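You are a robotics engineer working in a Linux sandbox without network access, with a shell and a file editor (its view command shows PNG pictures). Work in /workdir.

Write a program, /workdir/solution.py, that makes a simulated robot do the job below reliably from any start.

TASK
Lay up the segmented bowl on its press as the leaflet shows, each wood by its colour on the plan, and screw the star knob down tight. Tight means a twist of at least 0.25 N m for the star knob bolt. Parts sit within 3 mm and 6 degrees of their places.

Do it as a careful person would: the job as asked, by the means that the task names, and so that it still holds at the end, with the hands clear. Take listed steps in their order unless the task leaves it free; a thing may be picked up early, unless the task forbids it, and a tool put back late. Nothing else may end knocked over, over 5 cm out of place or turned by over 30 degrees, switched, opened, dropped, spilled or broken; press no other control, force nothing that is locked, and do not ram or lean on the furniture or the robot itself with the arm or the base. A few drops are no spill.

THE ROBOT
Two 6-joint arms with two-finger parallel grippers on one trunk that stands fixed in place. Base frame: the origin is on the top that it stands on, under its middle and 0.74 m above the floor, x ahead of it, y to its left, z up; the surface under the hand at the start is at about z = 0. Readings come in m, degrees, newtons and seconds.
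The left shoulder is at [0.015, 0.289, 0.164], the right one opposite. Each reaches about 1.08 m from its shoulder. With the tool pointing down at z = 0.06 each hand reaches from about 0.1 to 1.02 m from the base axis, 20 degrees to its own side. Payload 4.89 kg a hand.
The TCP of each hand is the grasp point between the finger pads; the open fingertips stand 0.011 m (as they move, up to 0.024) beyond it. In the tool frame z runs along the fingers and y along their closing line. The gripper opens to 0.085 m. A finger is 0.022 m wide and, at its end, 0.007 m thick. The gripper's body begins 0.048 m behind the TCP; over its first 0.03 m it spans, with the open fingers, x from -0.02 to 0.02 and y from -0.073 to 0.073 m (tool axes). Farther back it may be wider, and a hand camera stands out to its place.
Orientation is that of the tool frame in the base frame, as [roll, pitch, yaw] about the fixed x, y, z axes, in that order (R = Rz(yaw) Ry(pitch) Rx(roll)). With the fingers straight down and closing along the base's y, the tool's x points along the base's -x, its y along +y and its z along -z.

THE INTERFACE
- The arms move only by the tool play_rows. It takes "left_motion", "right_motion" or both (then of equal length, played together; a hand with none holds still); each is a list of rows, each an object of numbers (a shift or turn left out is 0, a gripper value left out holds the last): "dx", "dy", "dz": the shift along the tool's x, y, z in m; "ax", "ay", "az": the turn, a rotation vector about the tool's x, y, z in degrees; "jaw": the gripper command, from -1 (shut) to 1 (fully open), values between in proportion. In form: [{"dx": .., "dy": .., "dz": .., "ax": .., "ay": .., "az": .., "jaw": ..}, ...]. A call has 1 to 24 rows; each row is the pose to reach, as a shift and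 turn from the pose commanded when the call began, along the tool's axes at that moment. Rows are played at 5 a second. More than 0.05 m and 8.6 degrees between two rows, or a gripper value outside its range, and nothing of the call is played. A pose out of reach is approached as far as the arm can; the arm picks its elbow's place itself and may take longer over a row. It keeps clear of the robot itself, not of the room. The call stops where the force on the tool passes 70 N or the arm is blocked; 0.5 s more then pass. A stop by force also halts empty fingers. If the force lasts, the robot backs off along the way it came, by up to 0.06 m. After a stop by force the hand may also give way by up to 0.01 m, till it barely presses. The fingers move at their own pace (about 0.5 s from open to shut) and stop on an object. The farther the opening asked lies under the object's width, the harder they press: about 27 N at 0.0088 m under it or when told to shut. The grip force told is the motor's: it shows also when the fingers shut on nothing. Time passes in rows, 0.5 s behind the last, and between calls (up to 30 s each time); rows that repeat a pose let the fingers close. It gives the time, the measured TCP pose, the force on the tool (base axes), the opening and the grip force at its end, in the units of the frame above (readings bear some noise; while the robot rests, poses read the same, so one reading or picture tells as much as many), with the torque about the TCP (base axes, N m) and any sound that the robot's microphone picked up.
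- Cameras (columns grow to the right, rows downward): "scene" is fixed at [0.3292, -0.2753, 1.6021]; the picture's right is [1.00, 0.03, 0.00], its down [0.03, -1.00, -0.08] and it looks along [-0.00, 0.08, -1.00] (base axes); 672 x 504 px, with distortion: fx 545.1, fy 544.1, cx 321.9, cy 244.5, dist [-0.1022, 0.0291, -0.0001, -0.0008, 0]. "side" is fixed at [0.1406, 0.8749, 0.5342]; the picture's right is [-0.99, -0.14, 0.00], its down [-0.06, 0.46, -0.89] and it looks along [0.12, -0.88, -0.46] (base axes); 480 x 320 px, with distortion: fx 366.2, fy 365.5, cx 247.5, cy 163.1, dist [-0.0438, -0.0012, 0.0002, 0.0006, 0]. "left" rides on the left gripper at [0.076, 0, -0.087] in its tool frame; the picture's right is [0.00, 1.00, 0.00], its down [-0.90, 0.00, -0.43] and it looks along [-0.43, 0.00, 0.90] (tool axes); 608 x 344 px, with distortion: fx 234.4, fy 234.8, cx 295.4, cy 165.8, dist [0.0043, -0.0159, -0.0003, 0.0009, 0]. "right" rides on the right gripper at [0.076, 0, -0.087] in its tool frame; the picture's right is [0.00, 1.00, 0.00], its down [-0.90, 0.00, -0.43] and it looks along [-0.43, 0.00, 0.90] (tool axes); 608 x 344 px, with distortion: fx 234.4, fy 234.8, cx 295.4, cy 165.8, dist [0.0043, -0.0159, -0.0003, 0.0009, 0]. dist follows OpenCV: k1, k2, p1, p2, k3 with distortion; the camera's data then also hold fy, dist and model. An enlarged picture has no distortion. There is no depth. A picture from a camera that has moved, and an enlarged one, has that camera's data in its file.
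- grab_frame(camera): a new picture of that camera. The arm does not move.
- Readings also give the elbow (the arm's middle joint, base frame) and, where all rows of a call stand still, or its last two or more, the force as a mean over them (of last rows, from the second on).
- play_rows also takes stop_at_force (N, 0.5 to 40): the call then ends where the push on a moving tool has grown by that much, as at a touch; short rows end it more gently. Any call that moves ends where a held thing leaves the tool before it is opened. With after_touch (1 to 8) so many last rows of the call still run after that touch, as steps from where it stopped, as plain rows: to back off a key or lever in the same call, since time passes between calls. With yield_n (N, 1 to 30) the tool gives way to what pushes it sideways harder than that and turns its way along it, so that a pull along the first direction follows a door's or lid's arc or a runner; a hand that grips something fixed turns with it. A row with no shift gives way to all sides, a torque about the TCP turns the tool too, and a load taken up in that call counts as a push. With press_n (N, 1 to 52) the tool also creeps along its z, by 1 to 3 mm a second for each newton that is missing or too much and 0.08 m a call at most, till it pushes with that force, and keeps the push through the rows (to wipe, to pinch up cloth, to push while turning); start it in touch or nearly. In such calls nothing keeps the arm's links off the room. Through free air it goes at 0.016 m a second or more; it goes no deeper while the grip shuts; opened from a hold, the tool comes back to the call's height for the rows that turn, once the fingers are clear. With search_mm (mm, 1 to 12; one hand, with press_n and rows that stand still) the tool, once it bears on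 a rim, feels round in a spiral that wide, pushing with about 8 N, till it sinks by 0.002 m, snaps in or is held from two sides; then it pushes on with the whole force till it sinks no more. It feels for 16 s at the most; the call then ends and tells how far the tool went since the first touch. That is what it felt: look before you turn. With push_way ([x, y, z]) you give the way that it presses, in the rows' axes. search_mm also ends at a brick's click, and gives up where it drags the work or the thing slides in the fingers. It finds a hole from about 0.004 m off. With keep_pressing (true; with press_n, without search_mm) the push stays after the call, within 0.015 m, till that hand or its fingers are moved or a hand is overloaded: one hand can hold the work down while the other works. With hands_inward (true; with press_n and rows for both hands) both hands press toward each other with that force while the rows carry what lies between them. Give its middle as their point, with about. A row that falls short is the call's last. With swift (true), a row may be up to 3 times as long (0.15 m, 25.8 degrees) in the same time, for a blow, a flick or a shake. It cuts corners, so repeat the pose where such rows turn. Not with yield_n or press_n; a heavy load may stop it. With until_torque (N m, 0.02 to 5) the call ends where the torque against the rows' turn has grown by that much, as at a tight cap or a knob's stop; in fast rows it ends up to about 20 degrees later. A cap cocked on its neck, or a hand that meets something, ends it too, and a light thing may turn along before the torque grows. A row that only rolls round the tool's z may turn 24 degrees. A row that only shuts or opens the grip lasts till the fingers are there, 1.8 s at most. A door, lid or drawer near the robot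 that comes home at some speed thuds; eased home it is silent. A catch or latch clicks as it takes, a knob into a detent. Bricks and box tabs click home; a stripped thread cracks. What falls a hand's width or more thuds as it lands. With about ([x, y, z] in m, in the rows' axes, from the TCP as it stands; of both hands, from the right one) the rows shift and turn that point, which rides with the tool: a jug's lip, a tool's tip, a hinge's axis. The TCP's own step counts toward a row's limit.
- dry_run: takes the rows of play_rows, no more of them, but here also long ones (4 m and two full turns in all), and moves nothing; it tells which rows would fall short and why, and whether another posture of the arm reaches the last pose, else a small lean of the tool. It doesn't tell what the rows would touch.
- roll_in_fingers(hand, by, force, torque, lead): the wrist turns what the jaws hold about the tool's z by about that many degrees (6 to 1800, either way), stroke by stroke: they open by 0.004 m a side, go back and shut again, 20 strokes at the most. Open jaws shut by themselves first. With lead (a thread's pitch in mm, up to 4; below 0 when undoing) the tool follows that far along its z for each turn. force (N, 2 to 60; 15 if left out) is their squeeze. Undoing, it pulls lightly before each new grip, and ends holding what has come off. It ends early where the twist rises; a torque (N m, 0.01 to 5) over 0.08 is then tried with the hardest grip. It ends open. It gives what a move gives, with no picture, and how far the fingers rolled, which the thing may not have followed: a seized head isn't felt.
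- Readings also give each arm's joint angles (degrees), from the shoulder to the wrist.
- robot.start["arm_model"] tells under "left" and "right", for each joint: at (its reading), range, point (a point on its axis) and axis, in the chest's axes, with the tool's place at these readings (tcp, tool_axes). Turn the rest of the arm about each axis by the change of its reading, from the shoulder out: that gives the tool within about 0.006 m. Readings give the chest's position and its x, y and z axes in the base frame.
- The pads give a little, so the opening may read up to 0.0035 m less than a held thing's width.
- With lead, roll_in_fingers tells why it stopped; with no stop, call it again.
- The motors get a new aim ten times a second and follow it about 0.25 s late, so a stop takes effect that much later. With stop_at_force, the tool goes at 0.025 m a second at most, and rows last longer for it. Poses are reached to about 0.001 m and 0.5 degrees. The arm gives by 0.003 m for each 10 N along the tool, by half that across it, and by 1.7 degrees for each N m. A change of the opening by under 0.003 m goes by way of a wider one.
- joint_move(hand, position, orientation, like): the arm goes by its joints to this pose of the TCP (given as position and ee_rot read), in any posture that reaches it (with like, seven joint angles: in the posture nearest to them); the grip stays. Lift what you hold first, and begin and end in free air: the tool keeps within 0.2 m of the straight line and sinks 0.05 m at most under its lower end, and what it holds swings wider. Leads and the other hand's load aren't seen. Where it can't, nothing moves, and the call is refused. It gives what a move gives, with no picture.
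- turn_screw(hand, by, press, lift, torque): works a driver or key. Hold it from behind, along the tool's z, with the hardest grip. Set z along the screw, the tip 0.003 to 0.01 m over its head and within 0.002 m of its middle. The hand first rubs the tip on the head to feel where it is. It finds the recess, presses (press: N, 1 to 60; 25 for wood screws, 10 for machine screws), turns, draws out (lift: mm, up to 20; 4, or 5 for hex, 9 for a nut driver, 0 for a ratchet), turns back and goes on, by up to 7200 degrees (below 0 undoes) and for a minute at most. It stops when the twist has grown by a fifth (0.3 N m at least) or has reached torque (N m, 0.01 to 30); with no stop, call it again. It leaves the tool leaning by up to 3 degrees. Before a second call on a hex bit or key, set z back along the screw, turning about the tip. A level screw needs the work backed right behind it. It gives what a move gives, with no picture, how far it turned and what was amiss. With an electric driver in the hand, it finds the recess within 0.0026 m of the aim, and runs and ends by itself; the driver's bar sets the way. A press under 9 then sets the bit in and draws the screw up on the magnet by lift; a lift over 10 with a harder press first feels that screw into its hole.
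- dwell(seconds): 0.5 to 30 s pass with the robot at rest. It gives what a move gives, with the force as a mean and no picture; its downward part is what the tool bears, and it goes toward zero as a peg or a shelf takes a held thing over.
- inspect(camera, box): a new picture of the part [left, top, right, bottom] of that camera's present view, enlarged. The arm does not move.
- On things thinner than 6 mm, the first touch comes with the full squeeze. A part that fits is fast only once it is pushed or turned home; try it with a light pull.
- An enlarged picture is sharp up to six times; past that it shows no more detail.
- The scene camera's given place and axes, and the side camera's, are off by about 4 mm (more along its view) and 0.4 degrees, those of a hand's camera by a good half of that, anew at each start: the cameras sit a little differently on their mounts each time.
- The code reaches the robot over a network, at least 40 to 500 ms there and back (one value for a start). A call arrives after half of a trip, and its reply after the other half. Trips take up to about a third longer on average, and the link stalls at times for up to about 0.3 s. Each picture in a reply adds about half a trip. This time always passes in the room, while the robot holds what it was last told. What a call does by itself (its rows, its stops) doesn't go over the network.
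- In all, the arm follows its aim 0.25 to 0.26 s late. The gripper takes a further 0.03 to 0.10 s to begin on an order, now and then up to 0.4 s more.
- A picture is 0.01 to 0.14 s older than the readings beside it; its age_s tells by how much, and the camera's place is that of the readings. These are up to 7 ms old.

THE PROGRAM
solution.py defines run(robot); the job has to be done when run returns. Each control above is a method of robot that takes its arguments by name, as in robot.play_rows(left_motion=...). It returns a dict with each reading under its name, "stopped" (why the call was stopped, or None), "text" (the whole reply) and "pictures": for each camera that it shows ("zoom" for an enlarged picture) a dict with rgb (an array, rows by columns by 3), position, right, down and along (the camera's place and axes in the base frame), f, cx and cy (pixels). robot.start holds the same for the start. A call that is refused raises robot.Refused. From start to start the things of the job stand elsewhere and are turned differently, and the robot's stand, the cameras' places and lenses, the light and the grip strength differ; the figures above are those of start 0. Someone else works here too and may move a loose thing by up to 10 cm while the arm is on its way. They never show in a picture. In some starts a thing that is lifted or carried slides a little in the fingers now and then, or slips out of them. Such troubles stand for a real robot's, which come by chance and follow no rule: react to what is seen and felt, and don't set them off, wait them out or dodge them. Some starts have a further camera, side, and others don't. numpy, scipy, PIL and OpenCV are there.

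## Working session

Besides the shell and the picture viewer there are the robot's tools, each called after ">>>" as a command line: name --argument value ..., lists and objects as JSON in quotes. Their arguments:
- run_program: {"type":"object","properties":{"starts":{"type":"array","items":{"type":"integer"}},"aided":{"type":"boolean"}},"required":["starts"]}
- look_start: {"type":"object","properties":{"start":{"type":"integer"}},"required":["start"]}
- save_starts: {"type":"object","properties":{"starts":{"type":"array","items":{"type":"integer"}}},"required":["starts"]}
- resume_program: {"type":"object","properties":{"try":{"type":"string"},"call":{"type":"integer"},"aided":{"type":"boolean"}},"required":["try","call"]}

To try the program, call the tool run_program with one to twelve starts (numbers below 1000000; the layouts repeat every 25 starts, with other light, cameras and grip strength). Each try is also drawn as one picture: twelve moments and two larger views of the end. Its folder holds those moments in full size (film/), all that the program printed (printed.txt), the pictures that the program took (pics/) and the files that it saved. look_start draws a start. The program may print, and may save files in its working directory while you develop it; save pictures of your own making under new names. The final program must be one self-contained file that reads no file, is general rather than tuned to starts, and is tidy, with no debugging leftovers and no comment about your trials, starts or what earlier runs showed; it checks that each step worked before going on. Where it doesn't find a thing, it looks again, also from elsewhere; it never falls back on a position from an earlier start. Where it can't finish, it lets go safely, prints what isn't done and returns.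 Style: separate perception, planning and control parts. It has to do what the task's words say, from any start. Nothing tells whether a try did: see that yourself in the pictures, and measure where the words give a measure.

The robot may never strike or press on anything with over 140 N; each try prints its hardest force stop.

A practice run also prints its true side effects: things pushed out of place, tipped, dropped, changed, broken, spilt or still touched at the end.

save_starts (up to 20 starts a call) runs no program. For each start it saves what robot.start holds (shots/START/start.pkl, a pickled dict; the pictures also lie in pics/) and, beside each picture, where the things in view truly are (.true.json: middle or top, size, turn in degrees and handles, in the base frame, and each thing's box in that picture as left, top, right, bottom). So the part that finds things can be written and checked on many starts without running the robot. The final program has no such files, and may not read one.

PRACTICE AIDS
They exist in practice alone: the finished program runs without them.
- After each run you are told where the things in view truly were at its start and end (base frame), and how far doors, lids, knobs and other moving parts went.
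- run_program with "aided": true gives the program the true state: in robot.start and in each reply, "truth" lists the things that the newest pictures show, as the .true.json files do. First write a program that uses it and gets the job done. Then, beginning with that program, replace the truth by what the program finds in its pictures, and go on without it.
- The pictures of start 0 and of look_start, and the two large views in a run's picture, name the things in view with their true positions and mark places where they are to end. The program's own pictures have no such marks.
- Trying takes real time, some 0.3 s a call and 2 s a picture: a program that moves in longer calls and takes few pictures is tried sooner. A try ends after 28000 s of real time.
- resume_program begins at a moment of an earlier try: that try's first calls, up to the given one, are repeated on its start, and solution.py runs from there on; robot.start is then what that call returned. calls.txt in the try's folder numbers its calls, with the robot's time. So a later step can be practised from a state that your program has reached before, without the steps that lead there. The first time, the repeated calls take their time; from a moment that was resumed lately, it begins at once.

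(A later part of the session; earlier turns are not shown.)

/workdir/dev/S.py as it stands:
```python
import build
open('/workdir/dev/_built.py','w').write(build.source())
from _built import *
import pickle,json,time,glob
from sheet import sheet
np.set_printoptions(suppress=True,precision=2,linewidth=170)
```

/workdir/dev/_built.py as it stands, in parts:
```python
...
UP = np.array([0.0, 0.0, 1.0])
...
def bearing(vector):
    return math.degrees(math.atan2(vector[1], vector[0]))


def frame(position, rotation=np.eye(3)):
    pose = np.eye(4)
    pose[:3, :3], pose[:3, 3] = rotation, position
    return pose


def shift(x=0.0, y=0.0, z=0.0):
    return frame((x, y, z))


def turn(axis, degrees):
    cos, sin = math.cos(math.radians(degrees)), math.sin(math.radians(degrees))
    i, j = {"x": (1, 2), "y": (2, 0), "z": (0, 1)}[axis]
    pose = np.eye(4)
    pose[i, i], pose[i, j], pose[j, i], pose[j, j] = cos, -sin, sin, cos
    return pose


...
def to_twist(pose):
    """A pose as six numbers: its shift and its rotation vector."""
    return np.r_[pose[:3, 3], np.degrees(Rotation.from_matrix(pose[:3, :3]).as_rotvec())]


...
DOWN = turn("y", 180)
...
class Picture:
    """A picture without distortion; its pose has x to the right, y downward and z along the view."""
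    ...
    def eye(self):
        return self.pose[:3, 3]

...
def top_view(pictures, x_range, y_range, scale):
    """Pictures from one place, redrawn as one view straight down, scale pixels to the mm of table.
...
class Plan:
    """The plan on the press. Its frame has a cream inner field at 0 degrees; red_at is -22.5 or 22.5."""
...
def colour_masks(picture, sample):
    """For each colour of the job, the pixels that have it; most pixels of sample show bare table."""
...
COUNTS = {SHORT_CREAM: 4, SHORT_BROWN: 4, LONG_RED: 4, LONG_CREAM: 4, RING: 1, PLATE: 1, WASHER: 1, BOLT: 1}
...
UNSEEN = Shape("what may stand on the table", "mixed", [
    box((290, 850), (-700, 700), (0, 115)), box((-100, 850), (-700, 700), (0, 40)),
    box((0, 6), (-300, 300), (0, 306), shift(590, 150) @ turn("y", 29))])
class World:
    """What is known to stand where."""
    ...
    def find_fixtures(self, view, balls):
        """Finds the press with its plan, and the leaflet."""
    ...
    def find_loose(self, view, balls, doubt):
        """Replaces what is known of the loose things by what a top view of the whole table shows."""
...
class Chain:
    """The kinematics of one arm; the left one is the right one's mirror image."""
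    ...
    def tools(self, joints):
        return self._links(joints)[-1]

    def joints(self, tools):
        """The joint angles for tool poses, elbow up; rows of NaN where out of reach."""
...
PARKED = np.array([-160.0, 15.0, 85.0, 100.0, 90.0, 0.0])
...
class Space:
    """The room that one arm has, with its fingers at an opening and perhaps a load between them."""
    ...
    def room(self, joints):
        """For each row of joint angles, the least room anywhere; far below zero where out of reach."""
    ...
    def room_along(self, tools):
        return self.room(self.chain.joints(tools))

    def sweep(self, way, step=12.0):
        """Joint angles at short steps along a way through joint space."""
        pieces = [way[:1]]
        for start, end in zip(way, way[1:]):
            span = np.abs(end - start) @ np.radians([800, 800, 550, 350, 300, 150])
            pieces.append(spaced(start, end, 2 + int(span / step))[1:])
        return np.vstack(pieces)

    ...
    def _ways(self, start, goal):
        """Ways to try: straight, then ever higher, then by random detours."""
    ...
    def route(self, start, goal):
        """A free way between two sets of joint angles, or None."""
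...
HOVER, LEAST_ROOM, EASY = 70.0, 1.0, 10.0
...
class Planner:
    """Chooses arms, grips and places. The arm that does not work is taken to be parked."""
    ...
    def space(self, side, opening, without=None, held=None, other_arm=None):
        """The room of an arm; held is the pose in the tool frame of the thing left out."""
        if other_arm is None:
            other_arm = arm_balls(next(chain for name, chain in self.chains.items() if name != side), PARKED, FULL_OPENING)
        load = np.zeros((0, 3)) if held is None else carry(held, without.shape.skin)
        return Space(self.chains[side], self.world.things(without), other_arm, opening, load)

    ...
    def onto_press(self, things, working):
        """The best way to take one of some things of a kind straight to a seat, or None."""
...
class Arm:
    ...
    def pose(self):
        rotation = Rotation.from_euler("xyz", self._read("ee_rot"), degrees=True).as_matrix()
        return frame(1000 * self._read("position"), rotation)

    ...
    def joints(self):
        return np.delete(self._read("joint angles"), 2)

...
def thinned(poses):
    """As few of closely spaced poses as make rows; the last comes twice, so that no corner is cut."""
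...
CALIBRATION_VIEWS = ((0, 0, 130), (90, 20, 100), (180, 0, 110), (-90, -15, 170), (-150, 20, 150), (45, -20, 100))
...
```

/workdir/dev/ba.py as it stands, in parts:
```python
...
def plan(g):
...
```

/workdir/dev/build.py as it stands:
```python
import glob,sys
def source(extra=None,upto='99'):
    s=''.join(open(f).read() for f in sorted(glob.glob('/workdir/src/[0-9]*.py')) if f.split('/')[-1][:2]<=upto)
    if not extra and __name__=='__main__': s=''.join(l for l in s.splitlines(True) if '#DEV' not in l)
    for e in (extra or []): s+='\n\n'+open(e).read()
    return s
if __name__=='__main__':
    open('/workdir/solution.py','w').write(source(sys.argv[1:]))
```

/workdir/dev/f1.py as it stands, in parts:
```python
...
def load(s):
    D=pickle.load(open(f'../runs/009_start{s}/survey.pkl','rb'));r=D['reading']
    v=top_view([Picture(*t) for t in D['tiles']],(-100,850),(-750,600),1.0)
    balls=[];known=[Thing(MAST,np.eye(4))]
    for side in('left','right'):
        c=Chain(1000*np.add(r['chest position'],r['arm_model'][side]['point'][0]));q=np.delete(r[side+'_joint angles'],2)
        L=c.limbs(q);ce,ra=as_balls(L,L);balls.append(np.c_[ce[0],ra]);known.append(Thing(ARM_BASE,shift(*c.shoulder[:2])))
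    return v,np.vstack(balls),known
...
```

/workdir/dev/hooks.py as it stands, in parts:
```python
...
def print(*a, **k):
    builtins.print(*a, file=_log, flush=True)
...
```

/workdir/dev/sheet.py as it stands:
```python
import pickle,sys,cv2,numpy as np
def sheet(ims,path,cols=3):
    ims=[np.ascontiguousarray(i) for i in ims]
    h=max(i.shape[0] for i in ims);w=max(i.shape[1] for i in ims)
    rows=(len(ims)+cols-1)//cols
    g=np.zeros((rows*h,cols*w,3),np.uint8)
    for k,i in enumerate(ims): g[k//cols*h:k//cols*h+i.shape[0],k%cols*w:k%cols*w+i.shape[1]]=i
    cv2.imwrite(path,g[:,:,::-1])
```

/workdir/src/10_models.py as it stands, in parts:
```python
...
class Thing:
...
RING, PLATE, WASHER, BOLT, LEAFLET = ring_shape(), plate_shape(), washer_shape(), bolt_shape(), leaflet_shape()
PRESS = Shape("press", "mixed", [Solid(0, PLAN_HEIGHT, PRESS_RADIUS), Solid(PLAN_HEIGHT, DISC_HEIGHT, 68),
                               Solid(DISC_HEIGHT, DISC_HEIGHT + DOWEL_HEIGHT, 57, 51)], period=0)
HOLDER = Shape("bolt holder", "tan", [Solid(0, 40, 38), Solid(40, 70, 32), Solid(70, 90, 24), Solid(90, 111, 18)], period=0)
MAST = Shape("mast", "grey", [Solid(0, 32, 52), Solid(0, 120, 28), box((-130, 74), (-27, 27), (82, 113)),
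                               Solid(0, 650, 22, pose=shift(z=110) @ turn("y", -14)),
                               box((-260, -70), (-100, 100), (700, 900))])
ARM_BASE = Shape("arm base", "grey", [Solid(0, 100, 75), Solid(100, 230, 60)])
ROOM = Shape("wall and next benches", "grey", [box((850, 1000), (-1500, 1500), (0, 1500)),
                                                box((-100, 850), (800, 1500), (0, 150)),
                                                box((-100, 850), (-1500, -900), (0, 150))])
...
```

View /workdir/runs/016_start7/film.png

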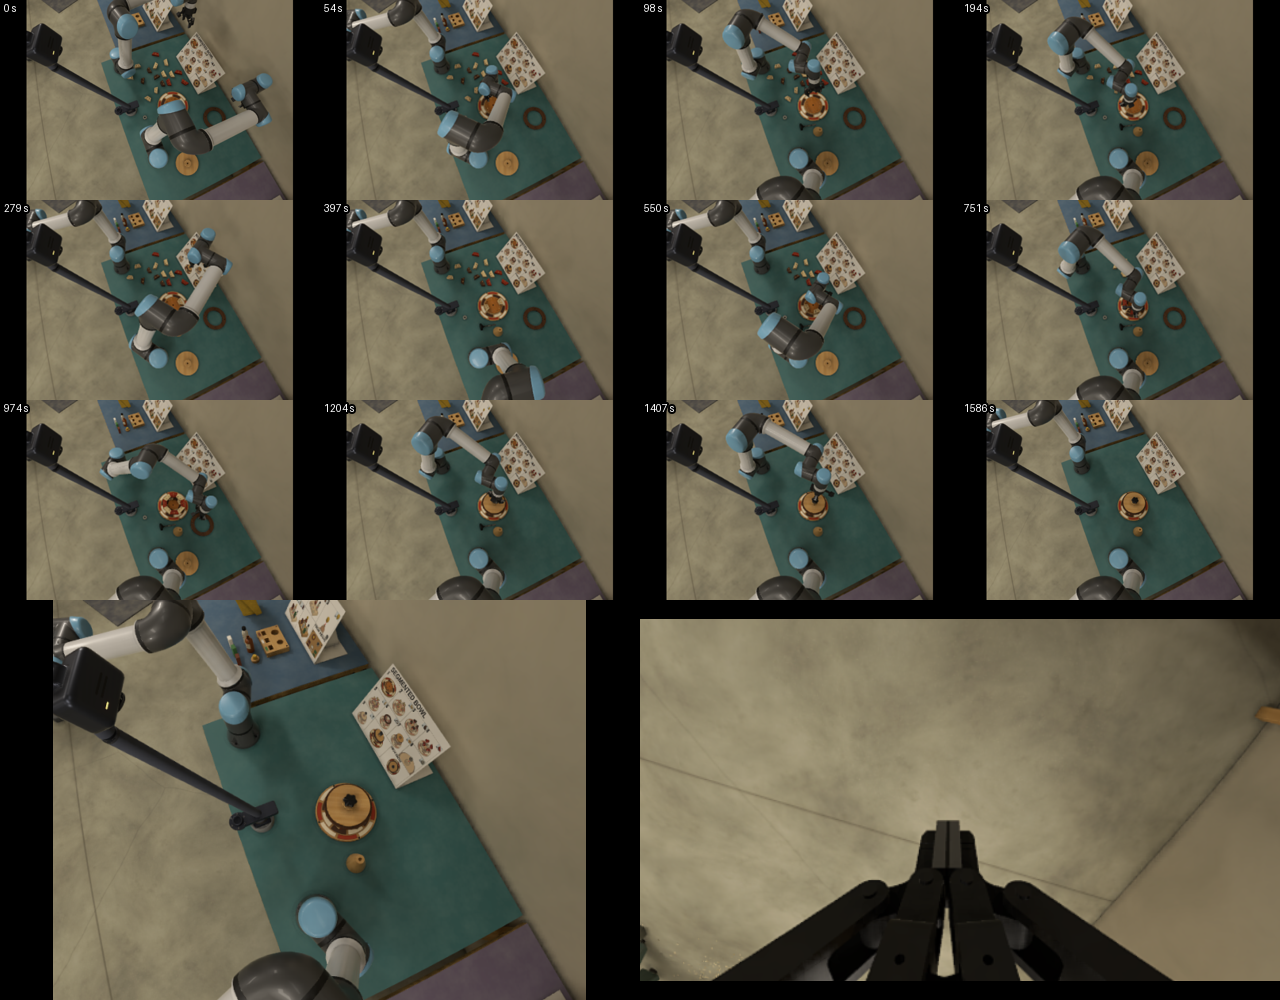

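```bash
cd /workdir/dev; ls ../runs/016_start7 | grep -v -E "^fit|^state|^survey"; ls ../runs/016_start7/film; sed -n 140,165p ../runs/016_start7/calls.txt; cat > L.py <<'E'
from S import *
SHAPES = {s.name: s for s in (*COUNTS, HOLDER, LEAFLET, PRESS, UNSEEN, MAST, ROOM, ARM_BASE)}
def rd(run): return glob.glob(f'/workdir/runs/{run}*')[0]
def state(run,name):
    d=pickle.load(open(f'{rd(run)}/{name}.pkl','rb'));st=d['start']
    ch={s:Chain(1000*np.add(st['chest position'],st['arm_model'][s]['point'][0])) for s in('left','right')}
    w=World([c.shoulder for c in ch.values()]);w.plan=Plan(*d['plan'])
    for k in ('fixtures','loose','seated'): setattr(w,k,[Thing(SHAPES[n],p) for n,p in d[k]])
    return w,Planner(w,ch),d
def pic(t): return Picture(cv2.imdecode(t[0],1),*t[1:])
def fitdata(run,n):
    d=pickle.load(open(f'{rd(run)}/fit{n:03d}.pkl','rb'))
    d['views']=[(pic(p),b) for p,b in d['views']];d['others']=[Thing(SHAPES[n],p) for n,p in d['others']];d['thing']=Thing(SHAPES[d['shape']],d['pose'])
    return d
def survey(run,n):
    p,b=pickle.load(open(f'{rd(run)}/survey{n:04d}.pkl','rb'));return pic(p),b
E
cat > q1.py <<'E'
from L import *
w,P,d=state('016_start7','state0142')
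t=[t for t in w.loose if abs(t.pose[0,3]-194)<2][0]
tr=P.onto_press([t],'right');print(tr.side,tr.cost)
sp=P.space('right',85);ch=sp.chain
goal=ch.joints(t.pose@tr.grip.tool@shift(z=-HOVER))[0]
way=sp.route(PARKED,goal);print(way)
poses=[]
for leg in zip(way,way[1:]): poses+=thinned(ch.tools(sp.sweep(np.array(leg),4.0)))
for i,p in enumerate(poses):
    if i>=36: print(i//21,i%21+1,p[:3,3].round(),ch.joints(p)[0].round(),sp.room(ch.joints(p)).round())
print([(x.shape.name,to_twist(x.pose)) for x in w.fixtures])
E
python q1.py
```

```text
calls.txt
film
film.png
log.txt
pics
printed.txt
solution.py
00_0s.png
01_54s.png
02_98s.png
03_194s.png
04_279s.png
05_397s.png
06_550s.png
07_751s.png
08_974s.png
09_1204s.png
10_1407s.png
11_1586s.png
140 294.8 s inspect
141 294.9 s inspect
142 295.0 s inspect
143 309.3 s play_rows
144 314.1 s play_rows
145 316.5 s play_rows
146 318.6 s play_rows
147 323.5 s play_rows
148 328.2 s play_rows
149 329.6 s play_rows
150 329.7 s inspect
151 329.8 s inspect
152 329.9 s inspect
153 330.1 s inspect
154 330.2 s inspect
155 330.3 s inspect
156 330.4 s inspect
157 330.5 s inspect
158 330.7 s inspect
159 353.4 s play_rows
160 358.2 s play_rows
161 360.4 s play_rows
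162 362.6 s play_rows
163 367.4 s play_rows
164 372.9 s play_rows
165 374.3 s play_rows
right 5.0664300153914335
[[-160.     15.     85.    100.     90.      0.  ]
 [-157.21   21.55   76.2    97.75   90.      2.79]
 [  68.3    28.47   51.57   80.04   90.   -101.7 ]
 [  70.75   47.44   58.34  105.79   90.    -99.25]]
1 16 [ 584. -859.  312.] [-51.  25.  65.  89.  90. -46.] [31.]
1 17 [ 607. -831.  313.] [-48.  25.  64.  89.  90. -48.] [31.]
1 18 [ 628. -802.  314.] [-45.  25.  64.  89.  90. -49.] [31.]
1 19 [ 648. -771.  316.] [-42.  25.  64.  89.  90. -51.] [31.]
1 20 [ 667. -740.  317.] [-39.  25.  63.  88.  90. -52.] [31.]
1 21 [ 683. -708.  318.] [-36.  25.  63.  88.  90. -53.] [31.]
2 1 [ 698. -675.  320.] [-33.  25.  63.  88.  90. -55.] [31.]
2 2 [ 711. -641.  321.] [-30.  25.  62.  88.  90. -56.] [31.]
2 3 [ 722. -607.  322.] [-27.  26.  62.  88.  90. -58.] [31.]
2 4 [ 732. -571.  324.] [-24.  26.  62.  87.  90. -59.] [31.]
2 5 [ 739. -536.  325.] [-21.  26.  61.  87.  90. -60.] [31.]
2 6 [ 745. -500.  326.] [-18.  26.  61.  87.  90. -62.] [31.]
2 7 [ 749. -464.  328.] [-15.  26.  61.  87.  90. -63.] [31.]
2 8 [ 751. -427.  329.] [-12.  26.  60.  86.  90. -65.] [31.]
2 9 [ 751. -391.  330.] [ -9.  26.  60.  86.  90. -66.] [29.]
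2 10 [ 749. -354.  332.] [ -6.  26.  60.  86.  90. -67.] [29.]
2 11 [ 745. -318.  333.] [ -3.  26.  59.  86.  90. -69.] [31.]
2 12 [ 739. -282.  334.] [  0.  26.  59.  85.  90. -70.] [31.]
2 13 [ 731. -246.  336.] [  3.  26.  59.  85.  90. -72.] [31.]
2 14 [ 721. -211.  337.] [  6.  27.  58.  85.  90. -73.] [31.]
2 15 [ 710. -176.  338.] [  9.  27.  58.  85.  90. -74.] [31.]
2 16 [ 696. -142.  339.] [ 13.  27.  58.  84.  90. -76.] [31.]
2 17 [ 681. -108.  341.] [ 16.  27.  57.  84.  90. -77.] [31.]
2 18 [664. -76. 342.] [ 19.  27.  57.  84.  90. -79.] [31.]
2 19 [646. -44. 343.] [ 22.  27.  57.  84.  90. -80.] [31.]
2 20 [625. -13. 345.] [ 25.  27.  56.  83.  90. -81.] [31.]
2 21 [603.  16. 346.] [ 28.  27.  56.  83.  90. -83.] [31.]
3 1 [580.  44. 347.] [ 31.  27.  56.  83.  90. -84.] [31.]
3 2 [555.  72. 349.] [ 34.  27.  55.  83.  90. -86.] [31.]
3 3 [528.  97. 350.] [ 37.  28.  55.  83.  90. -87.] [31.]
3 4 [501. 122. 351.] [ 40.  28.  55.  82.  90. -89.] [31.]
3 5 [472. 144. 353.] [ 43.  28.  54.  82.  90. -90.] [31.]
3 6 [441. 166. 354.] [ 46.  28.  54.  82.  90. -91.] [31.]
3 7 [410. 185. 355.] [ 49.  28.  54.  82.  90. -93.] [31.]
3 8 [378. 203. 356.] [ 52.  28.  53.  81.  90. -94.] [31.]
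3 9 [344. 220. 358.] [ 55.  28.  53.  81.  90. -96.] [31.]
3 10 [310. 234. 359.] [ 58.  28.  53.  81.  90. -97.] [31.]
3 11 [276. 247. 360.] [ 61.  28.  52.  81.  90. -98.] [31.]
3 12 [240. 258. 362.] [  64.   28.   52.   80.   90. -100.] [31.]
3 13 [204. 266. 363.] [  67.   28.   52.   80.   90. -101.] [31.]
3 14 [190. 269. 363.] [  68.   28.   52.   80.   90. -102.] [31.]
3 15 [190. 269. 363.] [  68.   28.   52.   80.   90. -102.] [31.]
3 16 [193. 288. 332.] [  69.   31.   52.   83.   90. -101.] [31.]
3 17 [196. 305. 300.] [  69.   33.   53.   87.   90. -101.] [31.]
3 18 [197. 320. 267.] [  69.   36.   54.   90.   90. -101.] [31.]
3 19 [198. 334. 233.] [  70.   38.   55.   93.   90. -100.] [31.]
3 20 [198. 346. 199.] [  70.   41.   56.   97.   90. -100.] [31.]
3 21 [197. 356. 164.] [  70.   43.   57.  100.   90. -100.] [31.]
4 1 [196. 365. 130.] [ 71.  46.  58. 103.  90. -99.] [15.]
4 2 [194. 370. 103.] [ 71.  47.  58. 106.  90. -99.] [11.]
4 3 [194. 370. 103.] [ 71.  47.  58. 106.  90. -99.] [11.]
[('press', array([330.08, -99.82,   0.  ,   0.  ,   0.  ,   0.04])), ('leaflet', array([570.04, 122.69,   0.  ,   0.  ,   0.  ,   0.  ]))]
```

```bash
cd /workdir/dev; cat > q2.py <<'E'
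from L import *
import f1
for s in (0,2,3,4,5,7,9,10,11,12,15,19):
    D=pickle.load(open(f'../runs/009_start{s}/survey.pkl','rb'))
    v0,balls,known=f1.load(s)
    v=top_view([Picture(*t) for t in D['tiles']],(-200,950),(-950,800),1.0)
    w=World([k.pose[:3,3] for k in known[1:]]);w.find_fixtures(v0,balls)
    m=np.zeros(v.rgb.shape[:2],bool);m[500:1300,400:800]=True
    T=colour_masks(v,m)['table']
    T=cv2.morphologyEx(T.astype(np.uint8),cv2.MORPH_OPEN,np.ones((5,5)))
    n,lab,st,_=cv2.connectedComponentsWithStats(T);k=1+np.argmax(st[1:,4]);M=lab==k
    xs=[np.flatnonzero(M[800-y])[[0,-1]]-200 for y in (-250,-600) if M[800-y].any()]
    ys=[800-np.flatnonzero(M[:,x+200])[[0,-1]] for x in (300,450)]
    print(s,'press',w.plan.pose[:2,3].round(),'leaflet',w.fixtures[1].pose[:2,3].round(),round(bearing(w.fixtures[1].pose[:3,0])),'x',xs,'y',ys,'eye',v.eye.round())
    if s in(7,5): cv2.imwrite(f'm{s}.png',v.rgb[::2,::2,::-1])
sheet([cv2.imread(f'm{s}.png')[...,::-1] for s in (7,5)],'a.png',2)
E
python q2.py
```

```text
0 press [ 377. -158.] leaflet [608.  39.] -2 x [array([-59, 835]), array([-61, 834])] y [array([ 487, -804]), array([ 488, -805])] eye [ 329. -275. 1602.]
2 press [387. -58.] leaflet [635. 147.] 0 x [array([-53, 849]), array([225, 850])] y [array([ 590, -708]), array([ 590, -709])] eye [-173. -382. 1453.]
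3 press [335. -95.] leaflet [580. 105.] 2 x [array([-103,  795]), array([201, 795])] y [array([ 555, -649]), array([ 556, -723])] eye [  90. -234. 1152.]
4 press [388. -41.] leaflet [611. 192.] 4 x [array([-48, 847]), array([186, 847])] y [array([ 608, -686]), array([ 609, -686])] eye [ 119. -162. 1180.]
5 press [374. -52.] leaflet [614. 144.] 2 x [array([-29, 830]), array([ 39, 827])] y [array([ 599, -695]), array([ 598, -691])] eye [-102.  -99. 1154.]
7 press [ 338. -103.] leaflet [578. 118.] 0 x [array([-102,  801]), array([ 21, 800])] y [array([ 547, -756]), array([ 547, -756])] eye [  52. -383. 1198.]
9 press [389. -45.] leaflet [629. 138.] 0 x [array([-49, 853]), array([186, 855])] y [array([ 604, -697]), array([ 605, -696])] eye [  82. -129. 1154.]
10 press [380. -53.] leaflet [624. 193.] 2 x [array([-58, 835]), array([-59, 834])] y [array([ 592, -700]), array([ 591, -701])] eye [  53.  -20. 1171.]
11 press [377.  48.] leaflet [611. 292.] 2 x [array([-61, 832]), array([-61, 227])] y [array([ 800, -599]), array([ 800, -599])] eye [   2.  -15. 1213.]
12 press [390. -53.] leaflet [632.  82.] -2 x [array([-48, 853]), array([ 11, 855])] y [array([ 596, -704]), array([ 597, -704])] eye [  38. -114. 1212.]
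15 press [ 375. -149.] leaflet [623.  71.] 0 x [array([-65, 834]), array([  1, 835])] y [array([ 501, -799]), array([ 501, -799])] eye [ 112. -167. 1244.]
19 press [371. -52.] leaflet [615.  98.] -2 x [array([-67, 829]), array([161, 827])] y [array([ 599, -700]), array([ 598, -700])] eye [  83. -127. 1192.]
```

View /workdir/dev/a.png

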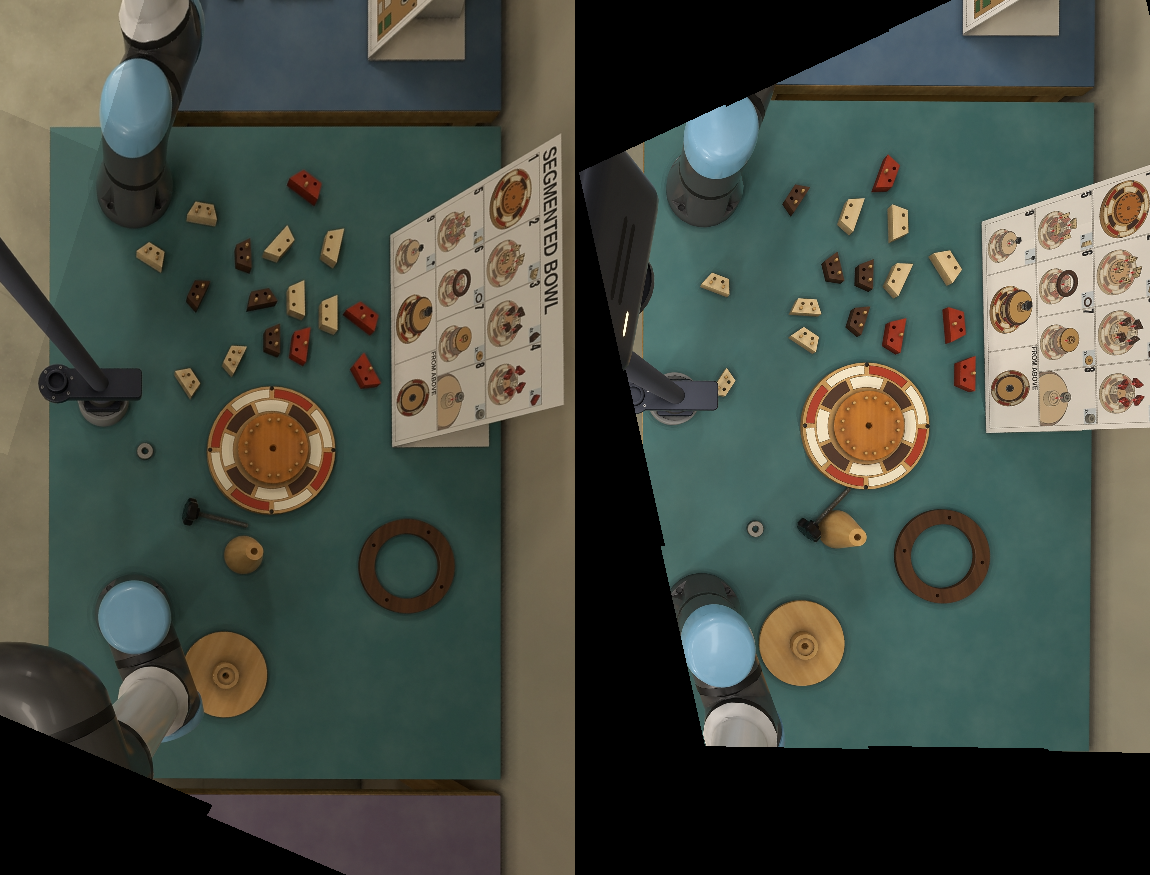

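```bash
cd /workdir/runs; grep -B9 "washer does not sit" 016_start5/log.txt | cut -c1-260; echo; grep -B3 -E "washer is not where|ring is not seen" 016_start7/log.txt | cut -c1-260;  grep -A12 "== washer left" 016_start7/log.txt | tail -13 | cut -c1-260; echo; grep -B3 "bolt is not where" 016_start0/log.txt | cut -c1-260; cat ../dev/show.py
```

```text
-- transfer_next after call 442 t=798.2 real=913 cpu=57
== washer left True [ 165.41 -255.39    0.  ] 6.0 6.3 0 32
   fit94 call444 washer sup 0.94 moved [-0.7   0.53  0.75 -0.04 -0.04  0.  ] at [ 164.68 -254.91    0.75]
   fit95 call447 washer sup 0.94 moved [ 0.78  0.23 -0.12 -0.04 -0.04  0.  ] at [ 165.44 -254.63    0.63]
   fit96 call452 washer sup 0.93 moved [ 0.01  0.2  -0.11  0.03 -0.13  0.  ] at [379.6  -49.86 159.81]
   fit97 call454 washer sup 0.99 moved [ 0.05 -0.01 -0.12  0.12 -0.07 -0.  ] at [379.29 -50.02 121.59]
lowered [-0.04  0.24  0.13  0.18 -0.06 -0.2 ] [-0.2  2.1  4.3]
   fit98 call460 washer sup 0.78 moved [-1.57  3.68  9.63 -0.69 -0.41  0.  ] at [376.51 -47.42 124.13]
SEATED [-1.6   3.9   9.77 -0.51 -0.47 -0.2 ]
trouble: the washer does not sit in its place

   fit121 call588 rim ring sup 0.17 moved [ 0.16  1.03  0.65  0.53 -0.22  0.19] at [328.41 -96.82 109.99]
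   fit122 call588 rim ring sup 0.25 moved [ 1.4  -1.77  1.92  3.71  1.23  1.27] at [329.71 -96.99 111.54]
   fit123 call588 rim ring sup 0.13 moved [ 0.09 -0.27  0.41 -1.48 -1.03  0.56] at [317.6  -98.91 109.52]
trouble: the rim ring is not seen in the hand
--
-- transfer_next after call 649 t=1063.8 real=1276 cpu=139
== washer right True [  80.8  -100.49    0.  ] 6.0 6.4 0 32
   fit136 call651 washer sup 0.42 moved [ 0.58 -1.71  1.42  0.01 -0.09 -0.  ] at [  81.56 -102.14    1.42]
trouble: the washer is not where it was
--
-- transfer_next after call 664 t=1082.7 real=1302 cpu=144
== washer left True [  80.8  -100.49    0.  ] 6.0 6.3 0 32
   fit137 call669 washer sup 0.43 moved [ 0.07 -0.75  0.9  -0.04 -0.08 -0.  ] at [  80.95 -101.23    0.9 ]
trouble: the washer is not where it was
--
-- transfer_next after call 683 t=1125.8 real=1341 cpu=150
== washer left True [  80.8  -100.49    0.  ] 6.0 6.3 0 32
   fit138 call688 washer sup 0.47 moved [-0.18 -0.88  1.5  -0.01 -0.12  0.  ] at [  80.72 -101.39    1.5 ]
trouble: the washer is not where it was
== washer left True [  80.8  -100.49    0.  ] 6.0 6.3 0 32
   fit139 call707 washer sup 1.00 moved [ 1.37 -0.71  1.31  0.01  0.12 -0.  ] at [  82.24 -101.06    1.31]
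   fit140 call710 washer sup 1.00 moved [-0.07  0.18 -0.27 -0.   -0.02  0.  ] at [  82.15 -100.89    1.05]
   fit141 call716 washer sup 1.00 moved [ 0.4  -0.23  0.5  -0.02 -0.58 -0.  ] at [ 330.08 -100.22  159.62]
   fit142 call718 washer sup 1.00 moved [-0.   -0.03  0.03 -0.02  0.03 -0.  ] at [329.72 -99.27 121.85]
lowered [-0.11 -0.27 -0.08  0.06 -0.05 -0.1 ] [-2.1  1.7  8.3]
   fit143 call724 washer sup 1.00 moved [-0.03 -0.36 -0.01 -0.    0.2  -0.  ] at [ 329.8  -100.94  115.04]
SEATED [-0.14 -0.63 -0.09  0.05  0.16 -0.1 ]
-- transfer_next after call 724 t=1209.0 real=1426 cpu=157
== star knob bolt left True [ 187.78 -227.31   21.8 ] 6.0 6.1 20 52.6
   fit144 call726 star knob bolt sup 0.92 moved [ 4.49 -1.02  1.68 -0.07  1.3   0.01] at [ 185.65 -225.81   17.65]
   fit145 call729 star knob bolt sup 0.80 moved [-0.93  0.09  0.51  0.05 -0.01  0.03] at [ 185.27 -225.83   18.65]
   fit146 call735 star knob bolt sup 0.83 moved [-0.71 -0.11 -1.2   0.13 -0.24 -0.07] at [329.01 -99.56 250.08]

-- transfer_next after call 615 t=985.4 real=1159 cpu=110
== star knob bolt right True [ 106.99 -211.86   21.8 ] 6.0 5.1 35 52.6
   fit109 call617 star knob bolt sup 0.36 moved [ 2.25  2.23 -1.18 -3.07  0.29  0.28] at [ 104.8  -212.73   19.39]
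trouble: the star knob bolt is not where it was
import cv2,sys,glob
from sheet import sheet
d=glob.glob(f'/workdir/runs/{sys.argv[1]}*')[0]+'/'
W=int(sys.argv[2]);ims=[]
for a in sys.argv[3:]:
    f=d+(f'fit{int(a):03d}.jpg' if a.isdigit() else a)
    i=cv2.imread(glob.glob(f)[0])[...,::-1];k=W/i.shape[1]
    ims.append(cv2.resize(i,None,fx=k,fy=k,interpolation=cv2.INTER_AREA))
sheet(ims,'/workdir/dev/a.png',max(1,min(len(ims),1900//W)))
```

```bash
cd /workdir/dev; cat > show.py <<'E'
# python show.py WIDTH RUN fitno|path ... [RUN ...]
import cv2,sys,glob
from sheet import sheet
W=int(sys.argv[1]);ims=[]
for a in sys.argv[2:]:
    if '_start' in a: d=glob.glob(f'/workdir/runs/{a}')[0]+'/';continue
    f=d+(f'fit{int(a):03d}.jpg' if a.isdigit() else a)
    i=cv2.imread(sorted(glob.glob(f))[0])[...,::-1];k=W/max(i.shape[1],i.shape[0]*1.2)
    ims.append(cv2.resize(i,None,fx=k,fy=k,interpolation=cv2.INTER_AREA))
sheet(ims,'/workdir/dev/a.png',max(1,min(len(ims),1700//W)))
E
python show.py 420 016_start5 97 98 016_start7 123 136 138 139 144 016_start0 109
```

```text
(no output)
```

View /workdir/dev/a.png

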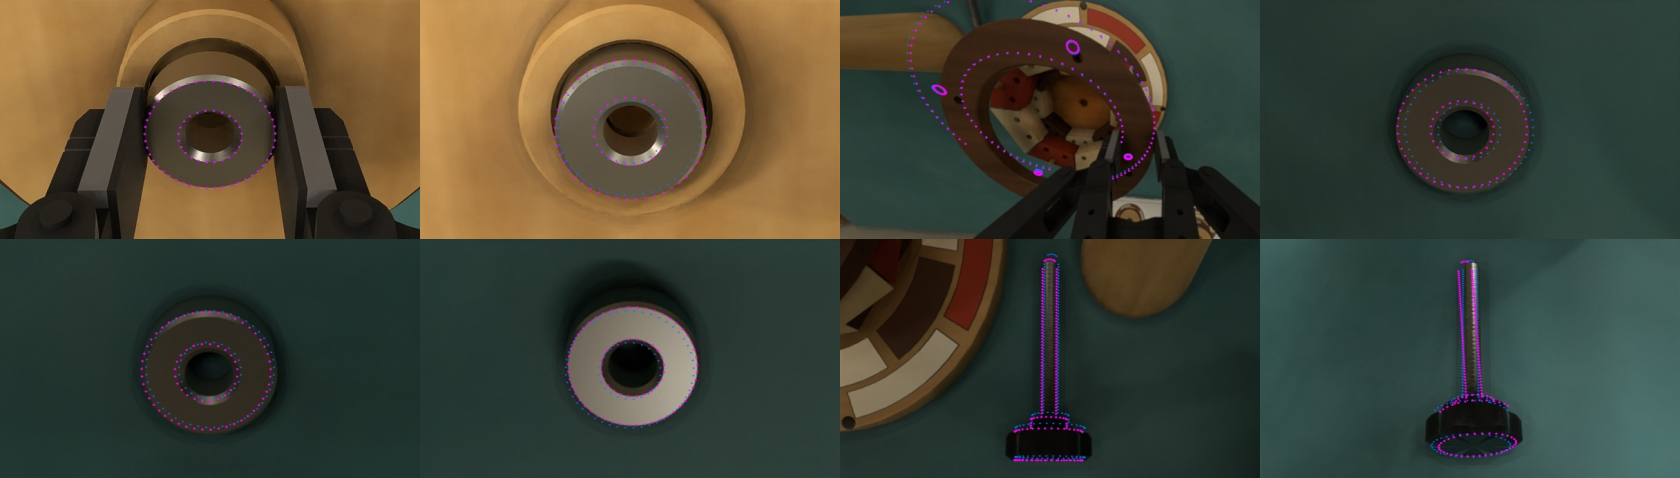

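```bash
cd /workdir/runs; grep -B4 -A6 "trouble: the left arm stopped" 016_start7/log.txt | cut -c1-330; echo; grep -A3 "== rim ring left" 016_start7/log.txt | cut -c1-200; grep -A42 "ring is not seen" 016_start7/log.txt | grep -v "ring sup 0.[0-3]" | cut -c1-200; sed -n '25,40p' 016_start7/calls.txt | tr '\n' ';'; cd ../dev; cat > q3.py <<'E'
from L import *
v,balls=survey('016_start15',14)
sh=[np.array([60,420,164.]),np.array([60,-420,164.])]
w=World(sh);w.find_fixtures(v,balls);w.find_loose(v,balls,18)
P=Planner(w,{'left':Chain(sh[0]),'right':Chain(sh[1])});sp=P.space('right',85);ch=sp.chain
middle=w.plan.pose[:3,3]+18*UP
tools=np.array([frame(middle)@turn("z",yaw)@turn("y",tilt)@DOWN@shift(z=-d) for yaw,tilt,d in CALIBRATION_VIEWS])
print(sp.room_along(tools),ch.joints(tools),sp.room(PARKED))
for t in sp.things: print(t.shape.name,t.pose[:3,3].round(),Space(ch,[t],sp.other_arm,85).room(PARKED))
E
python q3.py | grep -v segment
```

```text
== short cream segment left True [166.83  37.47   0.  ] 6.0 3.5 0 28
   fit1 call48 short cream segment sup 0.97 moved [-1.49 -0.26  1.07 -0.02 -0.05 -0.72] at [167.88  36.38   1.07]
   fit2 call51 short cream segment sup 1.00 moved [ 0.31  0.09 -0.1  -0.   -0.04 -0.01] at [167.64  36.59   0.97]
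   [56 t=137.6] play_rows [6] {} -> stopped in row 6 (left hand): the held thing left the tool; the commanded pose is now the measured one
trouble: the left arm stopped on its way: stopped in row 6 (left hand): the held thing left the tool; the commanded pose is now the measured one
-- recover after call 56 t=137.6 real=153 cpu=28
   survey 70 missing [] low []
-- transfer_next after call 70 t=156.8 real=185 cpu=38
== short cream segment left True [190.09   5.93   0.  ] 6.0 3.4 0 28
   fit3 call74 short cream segment sup 0.99 moved [-0.75 -0.29  0.81 -0.   -0.06 -0.02] at [190.67   5.38   0.81]
   fit4 call77 short cream segment sup 1.00 moved [ 0.06 -0.22  0.34  0.02 -0.04 -0.01] at [190.84   5.53   1.15]
--
== long cream segment left True [449.25 304.65   0.  ] 6.0 3.7 0 30
   fit76 call463 long cream segment sup 1.00 moved [ 2.75 -0.79  0.08  0.04  0.08 -0.48] at [447.9  302.13   0.08]
   fit77 call465 long cream segment sup 1.00 moved [ 0.35  0.19  0.08  0.02  0.12 -0.01] at [448.01 301.75   0.16]
   [469 t=793.4] play_rows [20] {} -> stops so far: 2, the hardest at 70 N | stopped in row 1 (left hand): the held thing left the tool; the commanded pose is now the measured one
trouble: the left arm stopped on its way: stopped in row 1 (left hand): the held thing left the tool; the commanded pose is now the measured one
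-- recover after call 469 t=793.4 real=909 cpu=109
   survey 482 missing [] low []
-- transfer_next after call 482 t=807.6 real=938 cpu=115
== long cream segment left True [462.13 308.61   0.  ] 6.0 3.7 0 30
   fit78 call486 long cream segment sup 1.00 moved [ 3.62 -0.93  0.25  0.02  0.07  0.01] at [460.7  305.15   0.25]
   fit79 call490 long cream segment sup 1.00 moved [-0.07 -0.31  0.25  0.02  0.1   0.01] at [460.41 305.26   0.5 ]

== rim ring left True [ 602.19 -328.27    0.  ] 6.0 5.8 0 29.5
   fit95 call578 rim ring sup 0.88 moved [-0.43  3.76  0.54 -0.12 -0.14  0.58] at [ 598.77 -326.64    0.54]
   fit96 call582 rim ring sup 0.86 moved [-0.14  0.02  0.02 -0.09  0.04 -0.  ] at [ 598.69 -326.74    0.56]
   fit97 call588 rim ring sup 0.41 moved [ 0.34  0.44 -3.51 -1.23 -0.45  1.49] at [328.28 -96.99 117.11]
trouble: the rim ring is not seen in the hand
-- recover after call 588 t=963.2 real=1153 cpu=130
   fit124 call590 rim ring sup 0.42 moved [ 0.23  0.7  -3.45 -1.26 -0.46  1.36] at [ 482.55 -331.15   42.72]
   fit125 call590 rim ring sup 0.74 moved [ 1.   -0.28 -1.66 -0.82 -3.4   2.25] at [ 483.79 -331.     38.5 ]
   [591 t=972.4] play_rows [2] {'stop_at_force': 4} -> stops so far: 2, the hardest at 70 N | stopped in row 2 (left hand): FORCE
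   survey 607 missing [] low []
-- transfer_next after call 607 t=996.4 real=1196 cpu=135
== rim ring right True [ 482.79 -331.25    0.  ] 6.0 5.5 0 29.5
   fit126 call611 rim ring sup 0.87 moved [-0.36  3.11  1.46 -0.11 -0.11  0.3 ] at [ 479.91 -330.01    1.46]
   fit127 call615 rim ring sup 0.90 moved [-0.03 -0.26 -0.11 -0.11 -0.03  0.01] at [ 480.13 -330.16    1.36]
   fit128 call622 rim ring sup 0.74 moved [ 0.13 -0.28 -0.91 -0.    0.02  0.17] at [ 330.8  -101.08  121.62]
   fit129 call624 rim ring sup 0.75 moved [-0.02 -0.05  0.04 -0.07 -0.02  0.02] at [329.34 -99.61  88.67]
   [626 t=1034.2] play_rows [2] {'stop_at_force': 10} -> stops so far: 2, the hardest at 70 N | stopped in row 2 (right hand): FORCE
lowered [ 0.02 -0.54  0.26 -0.02 -0.09  0.05] [-1.2  0.1  0.6]
   fit130 call629 rim ring sup 0.85 moved [-0.06 -0.16  0.36 -0.14 -0.08  0.1 ] at [ 330.54 -100.29   77.31]
SEATED [-0.04 -0.7   0.62 -0.16 -0.16  0.15]
-- transfer_next after call 629 t=1036.8 real=1236 cpu=137
== pressure plate right True [ 239.97 -542.5     0.  ] 6.0 4.4 15 50
   fit131 call631 pressure plate sup 0.88 moved [-1.01  1.86  1.06  0.04  0.03  0.  ] at [ 238.9  -540.68    1.06]
   fit132 call635 pressure plate sup 0.90 moved [ 0.23 -0.13  0.38  0.03 -0.01  0.  ] at [ 239.13 -540.8     1.44]
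   fit133 call640 pressure plate sup 0.84 moved [ 0.75  0.03 -1.16  0.19 -0.18  0.04] at [331.83 -99.45 128.  ]
   fit134 call642 pressure plate sup 0.87 moved [-0.09  0.07  0.03  0.07  0.05 -0.01] at [ 328.39 -101.24   91.76]
lowered [-0.13  0.52  0.24  0.26 -0.33 -0.03] [-1.7 -0.8  5.7]
   fit135 call649 pressure plate sup 0.86 moved [-0.2  -0.22  0.19 -0.21  0.34 -0.  ] at [ 329.61 -100.32   82.63]
SEATED [-0.34  0.3   0.43  0.06  0.02 -0.03]
-- transfer_next after call 649 t=1063.8 real=1276 cpu=139
== washer right True [  80.8  -100.49    0.  ] 6.0 6.4 0 32
   fit136 call651 washer sup 0.42 moved [ 0.58 -1.71  1.42  0.01 -0.09 -0.  ] at [  81.56 -102.14    1.42]
trouble: the washer is not where it was
-- recover after call 651 t=1067.7 real=1281 cpu=140
   survey 664 missing [] low []
-- transfer_next after call 664 t=1082.7 real=1302 cpu=144
== washer left True [  80.8  -100.49    0.  ] 6.0 6.3 0 32
   fit137 call669 washer sup 0.43 moved [ 0.07 -0.75  0.9  -0.04 -0.08 -0.  ] at [  80.95 -101.23    0.9 ]
trouble: the washer is not where it was
-- recover after call 669 t=1105.9 real=1318 cpu=146
   survey 683 missing [] low []
-- transfer_next after call 683 t=1125.8 real=1341 cpu=150
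== washer left True [  80.8  -100.49    0.  ] 6.0 6.3 0 32
   fit138 call688 washer sup 0.47 moved [-0.18 -0.88  1.5  -0.01 -0.12  0.  ] at [  80.72 -101.39    1.5 ]
trouble: the washer is not where it was
-- recover after call 688 t=1149.3 real=1359 cpu=151
   survey 702 missing [] low []
25 59.5 s inspect;26 63.2 s play_rows;27 63.2 s inspect;28 69.1 s play_rows;29 73.9 s play_rows;30 76.5 s play_rows;31 81.5 s play_rows;32 86.3 s play_rows;33 91.2 s play_rows;34 92.7 s play_rows;35 92.8 s inspect;36 94.8 s play_rows;37 94.9 s inspect;38 97.8 s play_rows;39 97.8 s inspect;40 101.5 s play_rows;[31. 31. 31. 31. 31. 31.] [[  21.9    -6.26  126.34  120.08   90.     21.9 ]
 [  35.39    8.36  116.57  113.03  106.19  -52.91]
 [  21.9    -4.47  128.21  123.74   90.   -158.1 ]
 [  34.37    2.03  111.72  105.14  102.33  125.3 ]
 [  17.66  -25.61  145.34  139.3    85.81  168.39]
 [  12.39  -16.54  148.35  148.86   79.38  -31.01]] [31.]
wall and next benches [0. 0. 0.] [31.]
mast [0. 0. 0.] [31.]
arm base [ 60. 420.   0.] [31.]
arm base [  60. -420.    0.] [31.]
press [ 375. -149.    0.] [31.]
leaflet [623.  71.   0.] [31.]
pressure plate [ 273. -631.    0.] [31.]
rim ring [ 571. -372.    0.] [31.]
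bolt holder [ 250. -335.    0.] [31.]
star knob bolt [ 231. -282.   22.] [31.]
washer [ 188. -487.    0.] [31.]
```

```bash
cd /workdir/dev; cat >> q3.py <<'E'
J=ch.joints(tools);J=J[np.argsort(J[:,5])]
for a,b in zip([PARKED,*J],J):
    t0=time.time();r=sp.route(a,b);print(r is not None and len(r),time.time()-t0)
way=np.array([PARKED,J[0]]);S=sp.sweep(way,80);print(sp.room(S))
D=pickle.load(open('../runs/009_start15/survey.pkl','rb'));print(D['reading']['right_joint angles'],D['reading']['left_joint angles'])
E
python q3.py | tail -9; sed -n 1,30p ../runs/016_start15/calls.txt | tr '\n' ';'; cat ../runs/016_start15/log.txt | head -20 | cut -c1-200
```

```text
False 4.828935623168945
2 0.017182588577270508
2 0.023711204528808594
2 0.018228769302368164
2 0.01787567138671875
2 0.02454972267150879
[31.   31.   31.   31.   31.   31.   31.   31.   31.   31.   31.   31.   31.   31.   31.   31.   31.   31.   31.   25.69 19.89 14.94 10.98  8.13  6.47  6.05  6.88  8.94
 12.16 16.46 21.7  27.75 31.   31.   31.   31.   31.   31.   31.   31.   31.   31.   31.   31.   31.   31.   31.   31.   31.  ]
[-160.1, 14.8, 0.0, 84.9, 99.8, 90.1, 0.1] [-160.2, 14.7, 0.0, 85.5, 100.3, 90.0, 0.0]
1 5.9 s play_rows;2 11.8 s play_rows;3 16.4 s play_rows;4 21.5 s play_rows;5 26.2 s play_rows;6 26.7 s inspect;7 27.3 s inspect;8 28.0 s inspect;9 28.6 s inspect;10 29.2 s inspect;11 29.9 s inspect;12 30.5 s inspect;13 31.2 s inspect;14 31.8 s inspect;15 49.9 s play_rows;16 51.4 s play_rows;17 51.8 s inspect;18 52.5 s inspect;19 53.1 s inspect;20 53.7 s inspect;21 54.4 s inspect;22 55.0 s inspect;23 55.7 s inspect;24 56.3 s inspect;25 57.0 s inspect;26 77.0 s play_rows;27 78.6 s play_rows;28 79.0 s inspect;29 79.6 s inspect;30 80.3 s inspect;   plan 1 [ 374.53 -149.15    0.      0.      0.      0.02] -22.5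 cam [0. 0. 0. 0. 0. 0.] 1.0
   survey 14 missing [] low []
trouble: the right arm finds no free way
   plan 1 [ 374.53 -149.15    0.      0.      0.      0.02] -22.5 cam [0. 0. 0. 0. 0. 0.] 1.0
   survey 25 missing [] low []
trouble: the right arm finds no free way
   plan 1 [ 374.53 -149.15    0.      0.      0.      0.02] -22.5 cam [0. 0. 0. 0. 0. 0.] 1.0
   survey 36 missing [] low []
trouble: the right arm finds no free way
   plan 1 [ 374.53 -149.15    0.      0.      0.      0.02] -22.5 cam [0. 0. 0. 0. 0. 0.] 1.0
   survey 47 missing [] low []
trouble: the right arm finds no free way
   plan 1 [ 374.53 -149.15    0.      0.      0.      0.02] -22.5 cam [0. 0. 0. 0. 0. 0.] 1.0
   survey 58 missing [] low []
trouble: the right arm finds no free way
   plan 1 [ 374.53 -149.15    0.      0.      0.      0.02] -22.5 cam [0. 0. 0. 0. 0. 0.] 1.0
   survey 69 missing [] low []
trouble: the right arm finds no free way
   plan 1 [ 374.53 -149.15    0.      0.      0.      0.02] -22.5 cam [0. 0. 0. 0. 0. 0.] 1.0
   survey 80 missing [] low []
```

```bash
cd /workdir/dev; cat >> q3.py <<'E'
for k,way in zip(range(9),sp._ways(PARKED,J[0])):
    way=np.array(way)
    if np.isnan(way).any(): print('nan');continue
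    S=sp.sweep(way,40);r=sp.room(S);i=np.argmin(r)
    print(k,r[i],S[i].round(),ch.tools(S[i])[0][:3,3].round(),[t.shape.name for t in sp.things if Space(ch,[t],sp.other_arm,85).room(S[i])[0]<r[i]+1][:3])
E
python q3.py | tail -9
```

```text
0 6.032097281678645 [-66.   5. 107. 112.  90. -82.] [ 384. -823.  197.] ['bolt holder']
1 6.032097281678645 [-66.   5. 107. 112.  90. -82.] [ 384. -823.  198.] ['bolt holder']
2 6.049660470095304 [-65.   3. 106. 109.  90. -82.] [ 389. -813.  219.] ['bolt holder']
3 6.030654956251524 [-66.   2. 104. 106.  90. -82.] [ 382. -817.  241.] ['bolt holder']
4 6.029505229467475 [-66.   1. 101. 101.  90. -82.] [ 382. -815.  269.] ['bolt holder']
5 6.029505229467475 [-66.  -0.  92.  92.  90. -82.] [ 382. -814.  332.] ['bolt holder']
6 6.029505229467475 [-66.   1.  80.  80.  90. -82.] [ 382. -815.  412.] ['bolt holder']
7 6.056119451730524 [-67.   3. 106. 110.  90. -80.] [ 379. -821.  213.] ['bolt holder']
8 6.040969333136715 [-66.  20.  92. 112.  90. -59.] [ 426. -924.  178.] ['bolt holder']
```

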